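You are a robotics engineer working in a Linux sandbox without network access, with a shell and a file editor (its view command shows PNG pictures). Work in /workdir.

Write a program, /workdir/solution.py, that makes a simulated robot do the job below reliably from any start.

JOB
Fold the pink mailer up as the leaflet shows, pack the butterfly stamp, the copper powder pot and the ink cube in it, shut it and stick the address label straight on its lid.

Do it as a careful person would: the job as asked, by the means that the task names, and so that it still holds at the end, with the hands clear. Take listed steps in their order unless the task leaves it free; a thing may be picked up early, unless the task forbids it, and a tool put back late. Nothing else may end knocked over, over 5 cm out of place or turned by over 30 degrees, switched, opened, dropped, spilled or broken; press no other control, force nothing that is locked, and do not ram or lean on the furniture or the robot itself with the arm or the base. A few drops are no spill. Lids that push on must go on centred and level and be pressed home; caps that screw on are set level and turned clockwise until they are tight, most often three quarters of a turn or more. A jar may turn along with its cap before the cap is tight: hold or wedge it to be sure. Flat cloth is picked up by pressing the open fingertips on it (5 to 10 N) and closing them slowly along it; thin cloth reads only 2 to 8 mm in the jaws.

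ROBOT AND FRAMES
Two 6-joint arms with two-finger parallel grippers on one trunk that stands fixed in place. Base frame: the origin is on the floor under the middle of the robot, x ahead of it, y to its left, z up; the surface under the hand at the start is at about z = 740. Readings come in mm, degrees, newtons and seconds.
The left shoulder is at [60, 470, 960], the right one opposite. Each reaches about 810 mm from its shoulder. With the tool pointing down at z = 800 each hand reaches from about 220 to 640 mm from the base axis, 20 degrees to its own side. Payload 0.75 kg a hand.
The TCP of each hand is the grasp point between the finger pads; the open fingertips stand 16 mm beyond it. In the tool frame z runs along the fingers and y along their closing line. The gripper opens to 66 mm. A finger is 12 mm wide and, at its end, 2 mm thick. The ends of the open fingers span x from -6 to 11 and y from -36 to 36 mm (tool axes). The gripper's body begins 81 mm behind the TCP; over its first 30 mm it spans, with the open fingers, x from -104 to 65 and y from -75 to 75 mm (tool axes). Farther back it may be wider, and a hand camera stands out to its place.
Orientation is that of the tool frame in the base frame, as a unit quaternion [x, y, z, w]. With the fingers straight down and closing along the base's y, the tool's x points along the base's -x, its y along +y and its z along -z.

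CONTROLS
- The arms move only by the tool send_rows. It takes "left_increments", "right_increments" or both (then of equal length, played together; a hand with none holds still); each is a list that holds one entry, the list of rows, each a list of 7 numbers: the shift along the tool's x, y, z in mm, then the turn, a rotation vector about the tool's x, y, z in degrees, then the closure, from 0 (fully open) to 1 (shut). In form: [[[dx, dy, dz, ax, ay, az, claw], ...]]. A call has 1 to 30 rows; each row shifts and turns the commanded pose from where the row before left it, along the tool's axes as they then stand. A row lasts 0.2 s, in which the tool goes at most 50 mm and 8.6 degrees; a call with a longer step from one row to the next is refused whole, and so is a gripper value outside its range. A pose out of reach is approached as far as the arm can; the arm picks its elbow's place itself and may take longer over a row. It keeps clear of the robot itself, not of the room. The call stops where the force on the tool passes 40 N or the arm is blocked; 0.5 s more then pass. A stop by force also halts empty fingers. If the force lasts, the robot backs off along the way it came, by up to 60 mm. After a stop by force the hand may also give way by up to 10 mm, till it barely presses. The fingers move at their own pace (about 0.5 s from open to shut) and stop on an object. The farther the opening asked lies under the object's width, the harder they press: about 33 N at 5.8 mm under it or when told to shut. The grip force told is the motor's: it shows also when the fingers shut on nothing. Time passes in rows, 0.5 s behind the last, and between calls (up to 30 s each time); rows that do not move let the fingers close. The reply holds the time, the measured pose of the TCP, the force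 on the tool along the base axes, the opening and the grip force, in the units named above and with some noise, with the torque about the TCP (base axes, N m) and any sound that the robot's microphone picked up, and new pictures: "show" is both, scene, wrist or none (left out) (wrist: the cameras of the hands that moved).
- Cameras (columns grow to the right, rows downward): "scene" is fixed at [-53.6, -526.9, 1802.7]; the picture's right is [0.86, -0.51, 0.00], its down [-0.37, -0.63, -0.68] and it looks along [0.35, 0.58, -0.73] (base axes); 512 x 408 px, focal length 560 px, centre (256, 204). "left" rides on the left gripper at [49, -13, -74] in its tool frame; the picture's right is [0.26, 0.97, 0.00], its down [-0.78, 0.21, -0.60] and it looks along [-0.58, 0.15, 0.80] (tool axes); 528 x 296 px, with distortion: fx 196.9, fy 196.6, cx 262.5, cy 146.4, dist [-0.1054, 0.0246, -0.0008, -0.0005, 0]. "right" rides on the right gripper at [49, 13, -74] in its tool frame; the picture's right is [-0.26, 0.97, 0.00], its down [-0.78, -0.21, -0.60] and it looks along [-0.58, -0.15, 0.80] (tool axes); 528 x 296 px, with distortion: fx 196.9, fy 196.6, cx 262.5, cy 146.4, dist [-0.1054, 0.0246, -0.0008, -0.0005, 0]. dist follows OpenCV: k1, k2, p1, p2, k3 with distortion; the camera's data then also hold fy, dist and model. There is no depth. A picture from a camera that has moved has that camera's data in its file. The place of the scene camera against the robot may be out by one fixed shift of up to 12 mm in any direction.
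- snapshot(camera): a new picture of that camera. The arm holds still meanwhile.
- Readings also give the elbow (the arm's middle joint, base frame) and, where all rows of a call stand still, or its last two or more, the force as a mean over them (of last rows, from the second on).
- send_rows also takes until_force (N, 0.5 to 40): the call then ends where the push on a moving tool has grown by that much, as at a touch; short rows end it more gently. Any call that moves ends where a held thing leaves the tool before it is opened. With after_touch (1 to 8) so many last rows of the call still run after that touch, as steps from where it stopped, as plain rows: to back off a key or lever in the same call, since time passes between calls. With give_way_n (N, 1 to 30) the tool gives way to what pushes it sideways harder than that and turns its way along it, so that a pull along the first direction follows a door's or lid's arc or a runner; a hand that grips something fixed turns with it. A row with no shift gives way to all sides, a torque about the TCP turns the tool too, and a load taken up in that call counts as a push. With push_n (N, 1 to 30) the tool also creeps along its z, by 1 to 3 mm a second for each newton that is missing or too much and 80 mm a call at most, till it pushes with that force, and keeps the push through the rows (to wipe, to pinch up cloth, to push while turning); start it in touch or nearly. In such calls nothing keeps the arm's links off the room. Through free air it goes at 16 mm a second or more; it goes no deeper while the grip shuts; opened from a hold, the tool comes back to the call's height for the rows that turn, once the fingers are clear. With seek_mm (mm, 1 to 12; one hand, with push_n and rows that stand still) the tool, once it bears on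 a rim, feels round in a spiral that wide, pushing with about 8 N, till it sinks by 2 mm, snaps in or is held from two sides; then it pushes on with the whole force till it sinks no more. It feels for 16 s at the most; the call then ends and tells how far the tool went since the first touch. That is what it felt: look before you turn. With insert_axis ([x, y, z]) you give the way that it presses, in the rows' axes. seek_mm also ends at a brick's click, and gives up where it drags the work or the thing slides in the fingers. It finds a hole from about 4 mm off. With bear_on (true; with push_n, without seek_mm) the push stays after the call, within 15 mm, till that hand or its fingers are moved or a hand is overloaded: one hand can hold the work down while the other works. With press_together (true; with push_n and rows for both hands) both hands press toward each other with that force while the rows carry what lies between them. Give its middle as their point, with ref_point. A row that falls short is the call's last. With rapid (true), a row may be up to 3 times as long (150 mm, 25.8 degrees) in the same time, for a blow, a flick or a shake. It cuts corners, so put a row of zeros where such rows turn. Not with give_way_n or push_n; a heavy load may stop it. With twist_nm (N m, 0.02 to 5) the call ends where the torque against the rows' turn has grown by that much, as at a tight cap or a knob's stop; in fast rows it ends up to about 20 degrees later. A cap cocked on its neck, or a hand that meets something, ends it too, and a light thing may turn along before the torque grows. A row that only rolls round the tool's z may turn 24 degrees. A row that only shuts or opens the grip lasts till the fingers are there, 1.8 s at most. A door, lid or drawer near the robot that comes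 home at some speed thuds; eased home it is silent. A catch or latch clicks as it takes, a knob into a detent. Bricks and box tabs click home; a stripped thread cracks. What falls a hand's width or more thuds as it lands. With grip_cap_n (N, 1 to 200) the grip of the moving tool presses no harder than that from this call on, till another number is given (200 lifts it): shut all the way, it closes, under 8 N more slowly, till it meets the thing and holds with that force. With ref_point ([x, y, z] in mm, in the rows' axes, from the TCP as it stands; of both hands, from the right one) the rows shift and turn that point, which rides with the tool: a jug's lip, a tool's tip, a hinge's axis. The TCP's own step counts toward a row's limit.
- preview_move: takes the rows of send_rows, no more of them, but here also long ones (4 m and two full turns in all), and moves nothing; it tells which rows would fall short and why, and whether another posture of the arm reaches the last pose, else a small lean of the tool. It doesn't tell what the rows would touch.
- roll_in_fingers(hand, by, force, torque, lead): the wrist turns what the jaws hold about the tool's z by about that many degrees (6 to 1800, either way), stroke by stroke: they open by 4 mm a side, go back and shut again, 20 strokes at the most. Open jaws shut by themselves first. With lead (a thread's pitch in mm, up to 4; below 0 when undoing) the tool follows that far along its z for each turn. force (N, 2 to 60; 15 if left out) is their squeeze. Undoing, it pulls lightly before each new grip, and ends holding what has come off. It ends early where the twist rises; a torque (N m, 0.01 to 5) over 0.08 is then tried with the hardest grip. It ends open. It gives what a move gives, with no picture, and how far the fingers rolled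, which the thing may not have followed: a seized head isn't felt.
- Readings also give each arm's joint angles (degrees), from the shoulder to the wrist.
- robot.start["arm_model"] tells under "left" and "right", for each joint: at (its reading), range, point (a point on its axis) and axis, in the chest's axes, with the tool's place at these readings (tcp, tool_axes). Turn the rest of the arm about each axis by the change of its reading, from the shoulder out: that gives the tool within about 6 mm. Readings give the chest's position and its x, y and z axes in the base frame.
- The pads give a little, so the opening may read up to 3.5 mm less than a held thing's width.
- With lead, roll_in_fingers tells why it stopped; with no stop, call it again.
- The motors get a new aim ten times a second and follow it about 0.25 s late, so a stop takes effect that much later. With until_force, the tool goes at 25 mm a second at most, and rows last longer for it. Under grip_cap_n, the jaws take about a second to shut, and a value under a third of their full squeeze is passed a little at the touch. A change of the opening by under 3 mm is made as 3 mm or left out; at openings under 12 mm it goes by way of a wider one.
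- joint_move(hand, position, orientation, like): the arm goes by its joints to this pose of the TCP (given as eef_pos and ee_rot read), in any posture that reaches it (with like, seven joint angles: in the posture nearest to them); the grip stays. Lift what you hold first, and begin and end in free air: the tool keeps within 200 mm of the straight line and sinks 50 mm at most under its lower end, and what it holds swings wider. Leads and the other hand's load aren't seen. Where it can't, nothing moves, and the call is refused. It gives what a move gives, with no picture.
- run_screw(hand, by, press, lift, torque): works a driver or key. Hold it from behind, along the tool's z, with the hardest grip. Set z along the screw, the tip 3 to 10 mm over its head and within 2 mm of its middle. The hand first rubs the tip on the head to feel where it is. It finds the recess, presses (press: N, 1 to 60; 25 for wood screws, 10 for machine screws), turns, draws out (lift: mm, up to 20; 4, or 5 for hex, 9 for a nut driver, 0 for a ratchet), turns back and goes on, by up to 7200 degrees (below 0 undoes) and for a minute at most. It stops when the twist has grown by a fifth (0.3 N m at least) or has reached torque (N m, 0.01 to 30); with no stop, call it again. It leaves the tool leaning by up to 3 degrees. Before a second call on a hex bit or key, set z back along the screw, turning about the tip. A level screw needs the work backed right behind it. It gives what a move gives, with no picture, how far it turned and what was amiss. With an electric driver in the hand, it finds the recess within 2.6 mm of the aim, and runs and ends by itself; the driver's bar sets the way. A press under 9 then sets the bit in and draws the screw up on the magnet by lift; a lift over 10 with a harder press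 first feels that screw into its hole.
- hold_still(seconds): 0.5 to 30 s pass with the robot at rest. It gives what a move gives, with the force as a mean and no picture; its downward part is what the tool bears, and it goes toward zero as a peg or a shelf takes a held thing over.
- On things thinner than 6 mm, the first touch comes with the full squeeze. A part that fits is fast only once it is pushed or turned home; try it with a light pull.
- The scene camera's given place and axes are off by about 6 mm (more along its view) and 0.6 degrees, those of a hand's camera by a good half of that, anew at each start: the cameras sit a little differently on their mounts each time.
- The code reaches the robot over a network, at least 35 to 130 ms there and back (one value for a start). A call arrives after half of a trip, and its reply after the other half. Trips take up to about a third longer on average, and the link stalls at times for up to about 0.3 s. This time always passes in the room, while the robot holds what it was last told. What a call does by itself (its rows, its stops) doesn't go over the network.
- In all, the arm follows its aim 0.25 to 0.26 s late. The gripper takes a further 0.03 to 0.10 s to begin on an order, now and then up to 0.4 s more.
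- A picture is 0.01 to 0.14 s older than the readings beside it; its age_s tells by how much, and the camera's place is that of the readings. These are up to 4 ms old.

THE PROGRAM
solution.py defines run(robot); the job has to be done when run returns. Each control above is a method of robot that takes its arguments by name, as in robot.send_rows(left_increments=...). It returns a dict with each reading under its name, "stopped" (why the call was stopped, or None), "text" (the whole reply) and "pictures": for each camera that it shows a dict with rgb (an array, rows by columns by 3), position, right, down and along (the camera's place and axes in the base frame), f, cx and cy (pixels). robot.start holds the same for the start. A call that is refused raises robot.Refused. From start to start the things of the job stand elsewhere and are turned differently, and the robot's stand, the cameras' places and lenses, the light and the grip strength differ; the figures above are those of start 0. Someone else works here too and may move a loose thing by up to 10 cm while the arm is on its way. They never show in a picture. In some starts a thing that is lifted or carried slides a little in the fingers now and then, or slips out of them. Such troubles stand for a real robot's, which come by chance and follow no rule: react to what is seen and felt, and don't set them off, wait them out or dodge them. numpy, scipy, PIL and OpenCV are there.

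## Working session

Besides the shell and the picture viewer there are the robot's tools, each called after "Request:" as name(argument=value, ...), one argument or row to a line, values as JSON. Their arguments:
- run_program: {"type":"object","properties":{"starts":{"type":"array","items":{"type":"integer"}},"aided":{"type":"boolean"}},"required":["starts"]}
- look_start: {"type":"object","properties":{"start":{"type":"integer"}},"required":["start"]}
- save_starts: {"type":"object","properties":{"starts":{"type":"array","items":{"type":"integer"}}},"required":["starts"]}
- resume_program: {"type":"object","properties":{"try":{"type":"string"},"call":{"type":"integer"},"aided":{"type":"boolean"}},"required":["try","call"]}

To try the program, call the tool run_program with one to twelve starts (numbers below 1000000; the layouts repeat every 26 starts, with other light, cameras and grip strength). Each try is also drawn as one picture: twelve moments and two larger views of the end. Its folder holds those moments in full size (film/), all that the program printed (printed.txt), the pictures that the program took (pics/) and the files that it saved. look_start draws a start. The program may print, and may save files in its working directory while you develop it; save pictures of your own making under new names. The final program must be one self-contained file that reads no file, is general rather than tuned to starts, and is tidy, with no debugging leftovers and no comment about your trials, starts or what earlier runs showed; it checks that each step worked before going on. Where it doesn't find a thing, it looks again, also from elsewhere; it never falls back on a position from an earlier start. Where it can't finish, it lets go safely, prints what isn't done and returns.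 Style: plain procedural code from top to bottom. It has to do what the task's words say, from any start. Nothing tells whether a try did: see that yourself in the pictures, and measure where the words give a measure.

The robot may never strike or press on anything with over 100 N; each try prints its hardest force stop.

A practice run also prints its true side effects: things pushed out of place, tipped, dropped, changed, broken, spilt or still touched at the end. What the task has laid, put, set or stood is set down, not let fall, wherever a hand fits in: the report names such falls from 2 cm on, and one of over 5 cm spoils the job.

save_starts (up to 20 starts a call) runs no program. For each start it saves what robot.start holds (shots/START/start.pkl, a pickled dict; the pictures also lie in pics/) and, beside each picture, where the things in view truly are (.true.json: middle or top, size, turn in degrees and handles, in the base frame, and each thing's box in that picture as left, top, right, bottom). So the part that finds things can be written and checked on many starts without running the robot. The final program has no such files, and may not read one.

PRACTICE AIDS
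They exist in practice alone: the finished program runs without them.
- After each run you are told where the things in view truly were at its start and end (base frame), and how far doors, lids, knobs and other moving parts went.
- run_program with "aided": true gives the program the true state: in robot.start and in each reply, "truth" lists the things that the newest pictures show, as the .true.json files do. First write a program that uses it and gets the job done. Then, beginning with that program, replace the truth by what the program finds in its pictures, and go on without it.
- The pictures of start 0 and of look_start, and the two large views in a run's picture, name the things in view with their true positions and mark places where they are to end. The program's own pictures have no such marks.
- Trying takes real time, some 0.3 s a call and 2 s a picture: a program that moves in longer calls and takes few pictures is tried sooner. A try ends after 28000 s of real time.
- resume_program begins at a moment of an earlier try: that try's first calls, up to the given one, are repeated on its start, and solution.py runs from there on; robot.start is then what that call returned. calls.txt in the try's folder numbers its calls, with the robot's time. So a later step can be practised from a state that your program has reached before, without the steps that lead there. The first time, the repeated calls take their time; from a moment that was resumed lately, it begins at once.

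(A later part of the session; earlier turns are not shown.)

View /workdir/tmp/ends.png

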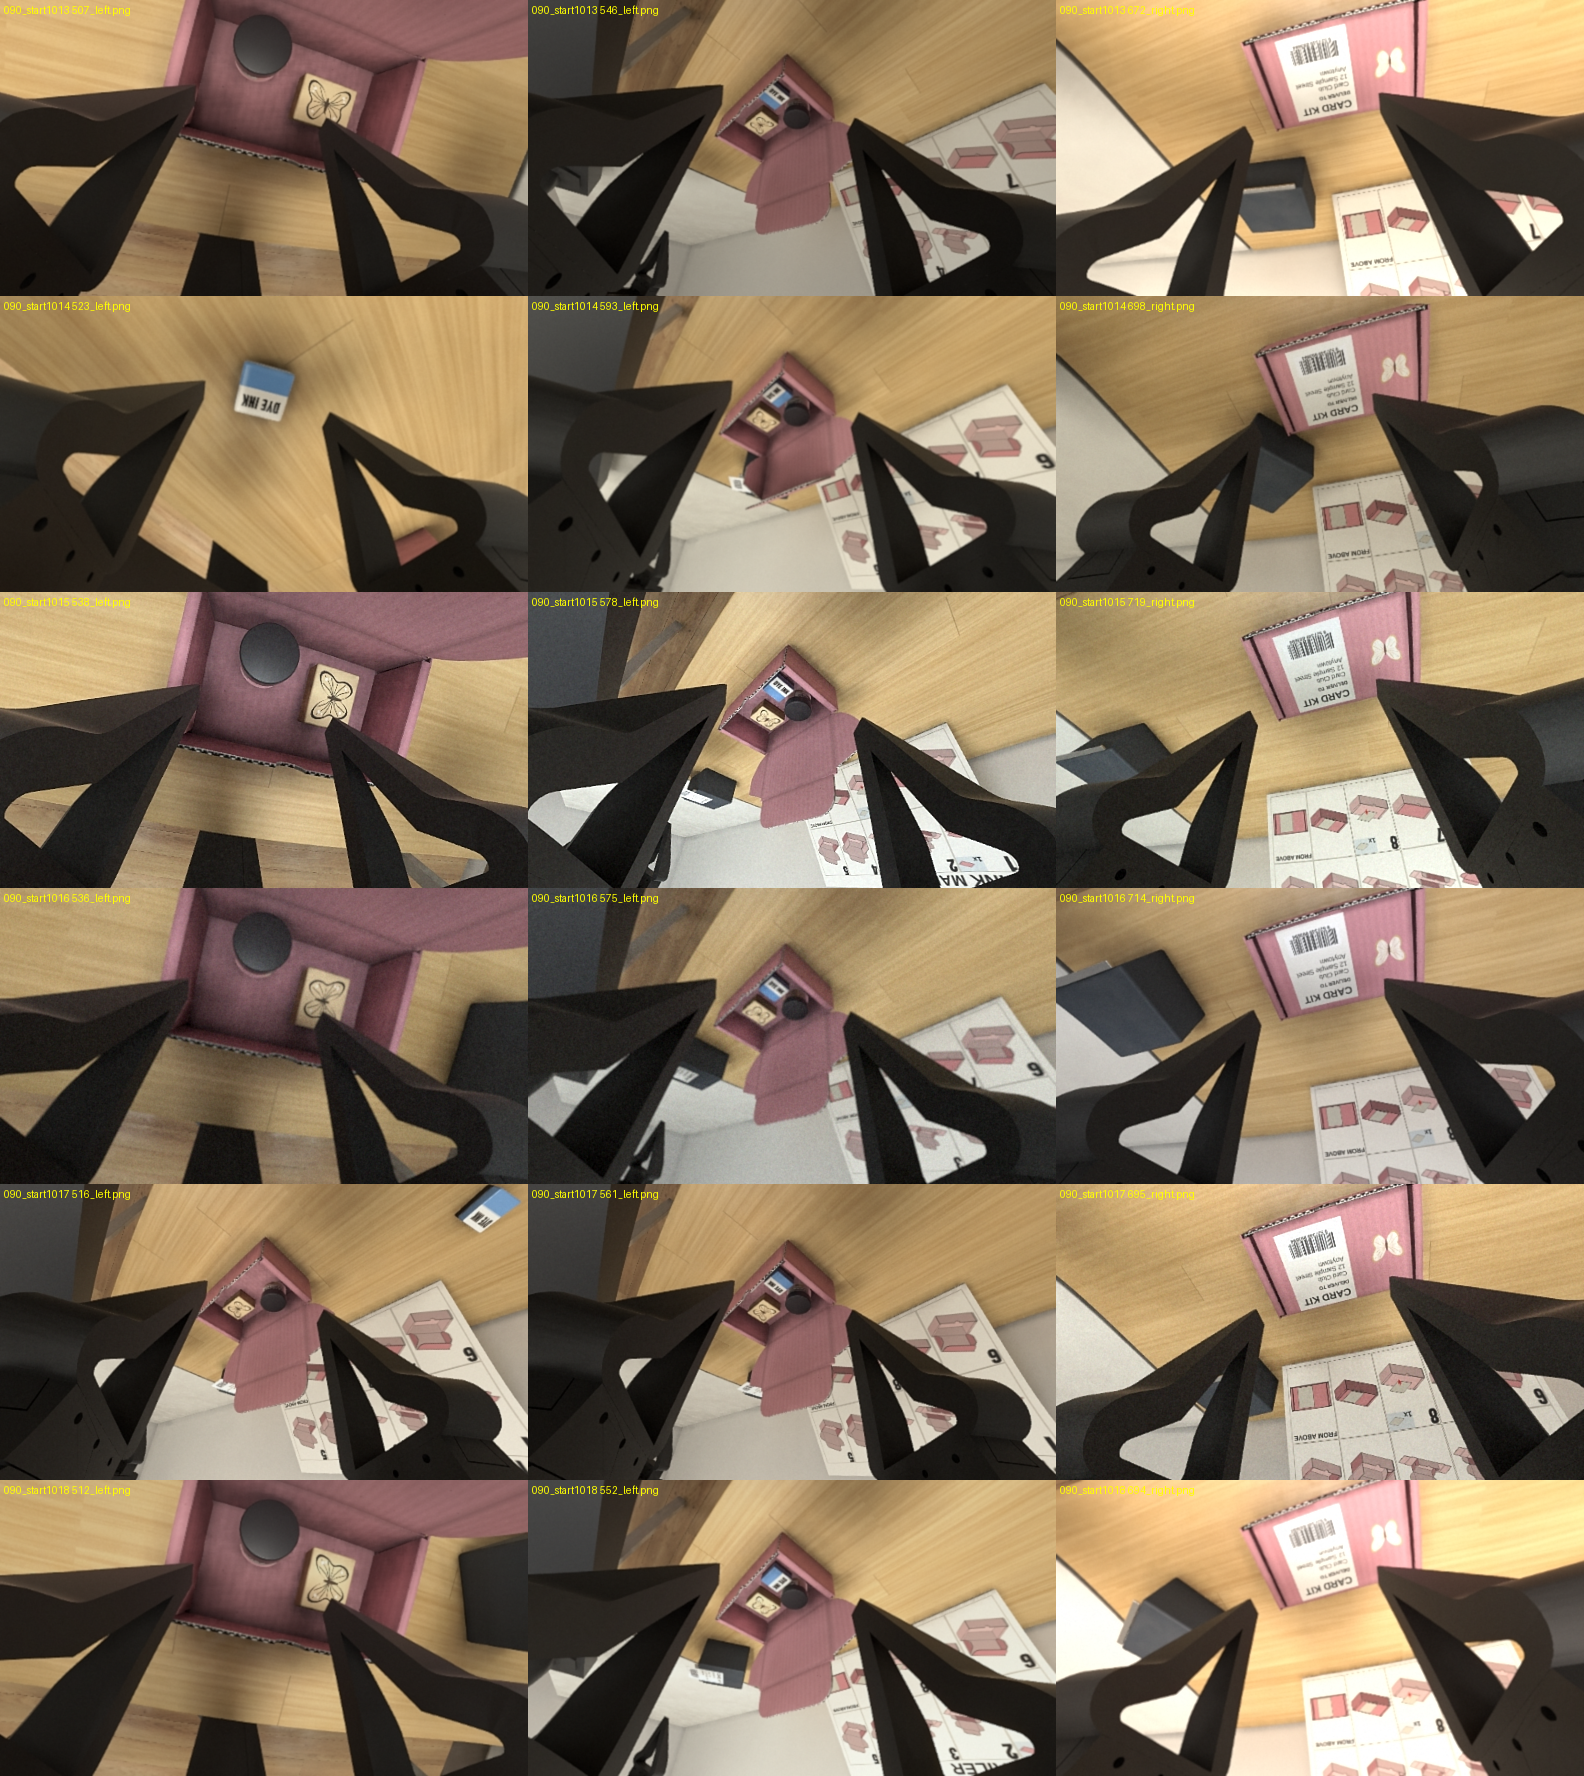

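```bash
cd /workdir; ls runs | tail -60 | tr '\n' ' '; echo; cat tmp/n.sh; cat src/dev.py | head -120
```

```text
074_start11 074_start19 074_start3 074_start6 074_start9 075_start0 076_start12 076_start17 076_start18 076_start21 076_start24 076_start25 076_start4 077_start27 077_start28 077_start33 077_start34 077_start36 077_start39 078_start31 078_start40 078_start41 078_start42 078_start46 078_start48 078_start49 079_start49 080_start1000 080_start1001 081_start1002 081_start1003 081_start1004 081_start1005 081_start1006 081_start1007 082_start1008 082_start1009 082_start1010 082_start1011 082_start1012 082_start1030 083_start1003 083_start1011 084_start1011 085_start1011 086_start1011 087_start1011 088_start1011 089_start1003 089_start1011 089_start18 089_start4 089_start46 089_start48 090_start1013 090_start1014 090_start1015 090_start1016 090_start1017 090_start1018 
#!/bin/bash
# n.sh run a b : notes between steps a and b
awk -v a=$2 -v b=$3 '/== /{k=$3} k>=a && k<=b' /workdir/runs/$1/notes.txt | sed -e 's/| unknown.*|/|/' -e 's/TEXT ..stopped in/STOP/' -e 's/: the force on the tool passed its limit at//' -e 's/(the readings.*//' -e 's/  */ /g' -e 's/\. / /g' -e 's/\.\]/]/g' | cut -c1-${4:-190}


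# ================================================================ development hooks
import pickle, sys, os, time
np.set_printoptions(precision=1, suppress=True, linewidth=200)
CK, UPTO, USE = None, None, set()
NAMES = {'front wall': 'front', 'back wall': 'back', 'tuck flap': 'tuck', 'lid': 'lid'}
for _h in HANDS:
    NAMES.update({_h + ' outer wall': _h + ' outer', _h + ' wall top': _h + ' top', _h + ' inner wall': _h + ' inner', _h + ' lid wing': _h + ' wing',
                  _h + ' front ear': _h + ' front ear', _h + ' back ear': _h + ' back ear'})
def short(n):
    for a, b in {'left ': 'L', 'right ': 'R', 'front ear': 'fe', 'back ear': 'be', 'front': 'F', 'back': 'B', 'outer': 'out', 'inner': 'in', 'base': 'T'}.items():
        n = n.replace(a, b)
    return n
def note(*a):
    if 'MOCK' not in globals():
        with open('notes.txt', 'a') as f:
            print('%4d' % S['robot'].n, *a, file=f)
def dump(name, rec):
    if 'MOCK' not in globals():
        with open(name, 'ab') as f:
            pickle.dump(rec, f)
def local_tip(h, point=TIP):
    return ((where(h, point)[0] - at(0, 0, 0)) @ Rz(S['place'][2])).round(1)
def callers():
    f, names = sys._getframe(1), []
    while f:
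        names.append('%s:%d' % (f.f_code.co_name, f.f_lineno) if f.f_back and f.f_back.f_code.co_name == 'counted' else f.f_code.co_name); f = f.f_back
    return '<'.join(n for n in names[:names.index('counted')] if n not in ('take', 'play', 'send', 'g', 'check', 'send_rows', '<dictcomp>')) if 'counted' in names else ''
class Counter:
    def __init__(s, robot, n=0):
        s.robot, s.n, s.start, s.Refused, s.truth = robot, n, robot.start, robot.Refused, {}
    def __getattr__(s, k):
        f = getattr(s.robot, k)
        def g(*a, **kw):
            s.n += 1
            r = f(*a, **kw)
            if k == 'snapshot':
                s.truth = {t['name']: t for t in r.get('truth', [])}
            return r
        return g
_take = take
def take(reply):
    _take(reply)
    if 'cmd' in S['left'] and 'MOCK' not in globals():
        extra = [x for x in reply.get('text', '').split('\n') if not re.match(r'(left|right)[_ ]|t:|chest|truth|stops so far', x) and 'picture' not in x]
        if extra:
            note('TEXT', str(extra)[:200])
        rec = dict(n=S['robot'].n, t=reply['t'], by=callers())
        for h in HANDS:
            a = S[h]
            Y = Rz(S['place'][2]) if 'place' in S else np.eye(3)
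            rec[h] = dict(q=a['q'].copy(), aim=a['aim'].copy(), press=a['press'], F=np.array(reply[h + '_wrist_force']) @ Y, w=a['width'],
                          off=(where(h)[0] - aimed(h)[0]) @ Y, tip=local_tip(h) if 'place' in S else where(h)[0])
        dump('log.pkl', rec)
    return reply
_view, PICS = view, []
def view(h):
    pic = _view(h)
    pic['truth'], pic['n'] = S['robot'].truth, S['robot'].n
    pic['others'] = {k: (S[k]['q'].copy(), S[k]['width']) for k in HANDS}
    PICS.append(pic)
    return pic
def gauge(p, yaw):
    """Truth frame -> calibrated frame."""
    a, b = S.get('gauge', (np.zeros(3), np.zeros(3)))
    d = Rz(b[2] - a[2]) @ [p[0] - a[0], p[1] - a[1], 0]
    return np.array([b[0] + d[0], b[1] + d[1], p[2]]), yaw + b[2] - a[2]
def true_state(T):
    fold = {NAMES[n[12:]]: t['now'] for n, t in T.items() if n[12:] in NAMES and 'now' in t}
    for n in HANDS:
        e = T.get('pink mailer %s back ear' % n)
        if e and 'back' not in fold and abs(e['axis'][2]) > 0.5:
            fold['back'] = np.degrees(np.arctan2(abs(e['axis'][2]), np.sign(e['axis'][2]) * (np.array(e['axis']) @ heading(S['place'][2] + 90)))) + T.get('pink mailer', {}).get('tilt', 0)
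    t = T.get('pink mailer')
    if t is None:
        return None, fold
    yaws = [t['yaw']]
    for n, k in (('right outer wall', 90), ('left outer wall', -90), ('front wall', 180), ('back wall', 0)):
        w = T.get('pink mailer ' + n)
        if w:
            a = np.degrees(np.arctan2(w['axis'][1], w['axis'][0])) + k
            yaws.append(t['yaw'] + (a - t['yaw'] + 90) % 180 - 90)
    yaw = np.mean(yaws)
    fold['base'] = t['tilt']
    p, yaw = gauge(np.array(t['centre']) - 51.5 * (1 - cos(t['tilt'])) * heading(yaw + 90), yaw)
    return np.r_[p[:2], yaw], fold
def scene_truth():
    S['robot'].snapshot(camera='scene')
    return S['robot'].truth
def describe(place, fold):
    return '%s %s' % (np.round(place), ' '.join('%s=%.0f' % (short(n), a) for n, a in fold.items() if abs(a) > 1.5))
def packed_pic(pic):
    return dict({k: v for k, v in pic.items() if k not in ('rgb', 'rays')}, png=cv2.imencode('.png', pic['rgb'])[1])
def context():
    return dict(n=S['robot'].n, by=callers(), arms={h: {k: v for k, v in S[h].items()} for h in HANDS}, gauge=S.get('gauge'), place=np.copy(S.get('place')), fold=dict(S['fold']), seen=dict(S['seen']))
REAL = {k: globals().get(k) for k in ('locate', 'spot', 'match', 'find_blank', 'calibrate', 'confirmed')}
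LAST = {}
def confirmed(views, x):
    LAST['hit'] = REAL['confirmed'](views, x)
    return LAST['hit']
def locate(hands):
    if 'MOCK' in globals():
        S['fold']['back'] = max(S['fold']['back'], 36 * (S['fold']['back'] > 31))
        return True
    PICS.clear()
    ctx, before = context(), S['place'].copy()
    ok = REAL['locate'](hands)
    pics = list(PICS)
    T = {}
    for p in pics:
        T.update(p['truth'])
    if T and any(n not in true_state(T)[1] for n in ['base'] + S['creases']):
        T = dict(scene_truth(), **T)
    place, fold = true_state(T)
    dump('data.pkl', dict(ctx, kind='locate', creases=tuple(S['creases']), latched=list(S['latched']), pics=[packed_pic(p) for p in pics], T=T))
    err = (S['place'] - place) if place is not None else None
    note(describe(S['place'], fold or S['fold']), '| moved', (S['place'] - before).round(), 'err', err if err is None else np.r_[err[:2].round(), wrap(err[2])],
         *['%s~%.0f' % (short(n), S['fold'][n]) for n in S['creases'] if n not in fold or n in ('back', 'front') or abs(fold[n] - S['fold'][n]) > 5],
         '' if LAST['hit'] > 0.8 else 'HIT %.2f' % LAST['hit'], '|', callers().split('<')[-1])
```

```bash
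cd /workdir && sed -n 1019,1092p solution.py; grep -l "wing" runs/*/notes.txt | tail -12
```

```text
def wall_key(h, width=None, press=0):
    """A grip from above on the rolled side wall of the hand's own side."""
    return key(at(SIDE[h] * 85, -14, 26), facing(h), width, press)


def wing_key(h, angle, radius=30):
    """Fingers that carry a wing of the upright lid round while the rear one stays behind the lid."""
    u, v = 76.8 + radius * cos(angle) + 5 * sin(angle), LID - radius * sin(angle)
    width = max(0, LID + 4 - v)
    return key(at(SIDE[h] * u, v + width / 2, 106), sideways(h, 50 if h == 'left' else 35, roll=180), width)


def tuck_key(angle, radius=36):
    """Shut fingertips on the back of the tuck flap of the upright lid."""
    p = at(0, LID - radius * sin(angle) + 3 * cos(angle), 154.6 + radius * cos(angle) + 4 * sin(angle))
    return key(p, sideways('right', 35, roll=180), 0)


def on_lid(lid, radius):
    """(v, z) of a point on the outside of the lid."""
    return np.array([52.4 - radius * sin(lid) + 1.4 * cos(lid), 54.5 + radius * cos(lid) + 1.4 * sin(lid)])


def on_tuck(lid, tuck, depth):
    """(v, z) of a point on the outside of the tuck flap."""
    a = lid + tuck
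    return np.array([52.4 - 100.1 * sin(lid) - depth * sin(a) + 1.4 * cos(a),
                     54.5 + 100.1 * cos(lid) + depth * cos(a) + 1.4 * sin(a)])


def lid_key(lid):
    """The right hand's shut fingertips on the outside of the lid."""
    R = sideways('right', np.interp(lid, (0, 60), (35, 15)), np.interp(lid, (0, 70), (0, 28)), 0)
    return key(at(0, *on_lid(lid, 86)), R, 0)


def vee_key(front, back, lead=(0, 0), press=0):
    """The right hand's two fingertips at two points (v, z) in the mailer's middle plane."""
    d = back - front
    v, z = (front + back) / 2 + lead
    R = sideways('right', 15, np.degrees(np.arctan2(d[1], d[0])), 0)
    return key(at(0, v, z + 1.5), R, np.linalg.norm(d), press)


def item_key(name, foot, azimuth, width=None):
    """A grip on a thing whose foot is at that point, pitched so that the hand will fit between front wall and lid."""
    size, height = ITEMS[name]['size'], ITEMS[name]['grip']
    pitch = np.interp(S['goals'][name][1], (-22, 2, 22), (10, 16, 30))
    ahead = (size[2] - height) / 2 * sin(pitch) / cos(pitch)
    return key(foot + ahead * heading(azimuth) + height * UP, hand_axes(azimuth, pitch, 180), width)


def packed_key(name, width=None):
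    """The grip on a thing that stands at its place in the tray."""
    return item_key(name, at(*S['goals'][name], CARD), S['place'][2] + 90, width)


def lay_key(angle, radius, width=0, back=0):
    """The right hand with the label's near end, its far end on the lid."""
    p = at(LABEL_U, 46.5 - radius * cos(angle) - back, 55.5 + radius * sin(angle))
    return key(p, lean(90, np.interp(angle, (5, 52), (58, 45)), -90), width, finger=1 if width else 0)


def drag_keys(middle, swing, reach, z=CARD, press=0):
    """Both hands' tips on the flat blank, on either side of a point."""
    keys = {}
    for h, s in SIDE.items():
        p = np.r_[middle, TABLE + z] + reach * heading(swing - 90 * s)
        tilt = np.interp(np.linalg.norm((p - S[h]['point'][1])[:2]), (420, 700), (10, 36))
        keys[h] = key(p, hand_axes(65 * s, tilt, 90 * s), 0, press)
    return keys


# ---------------------------------------------------------------- room to work
runs/077_start34/notes.txt
runs/077_start36/notes.txt
runs/077_start39/notes.txt
runs/078_start31/notes.txt
runs/078_start40/notes.txt
runs/078_start41/notes.txt
runs/078_start42/notes.txt
runs/078_start46/notes.txt
runs/078_start48/notes.txt
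runs/078_start49/notes.txt
runs/079_start49/notes.txt
runs/087_start1011/notes.txt
```

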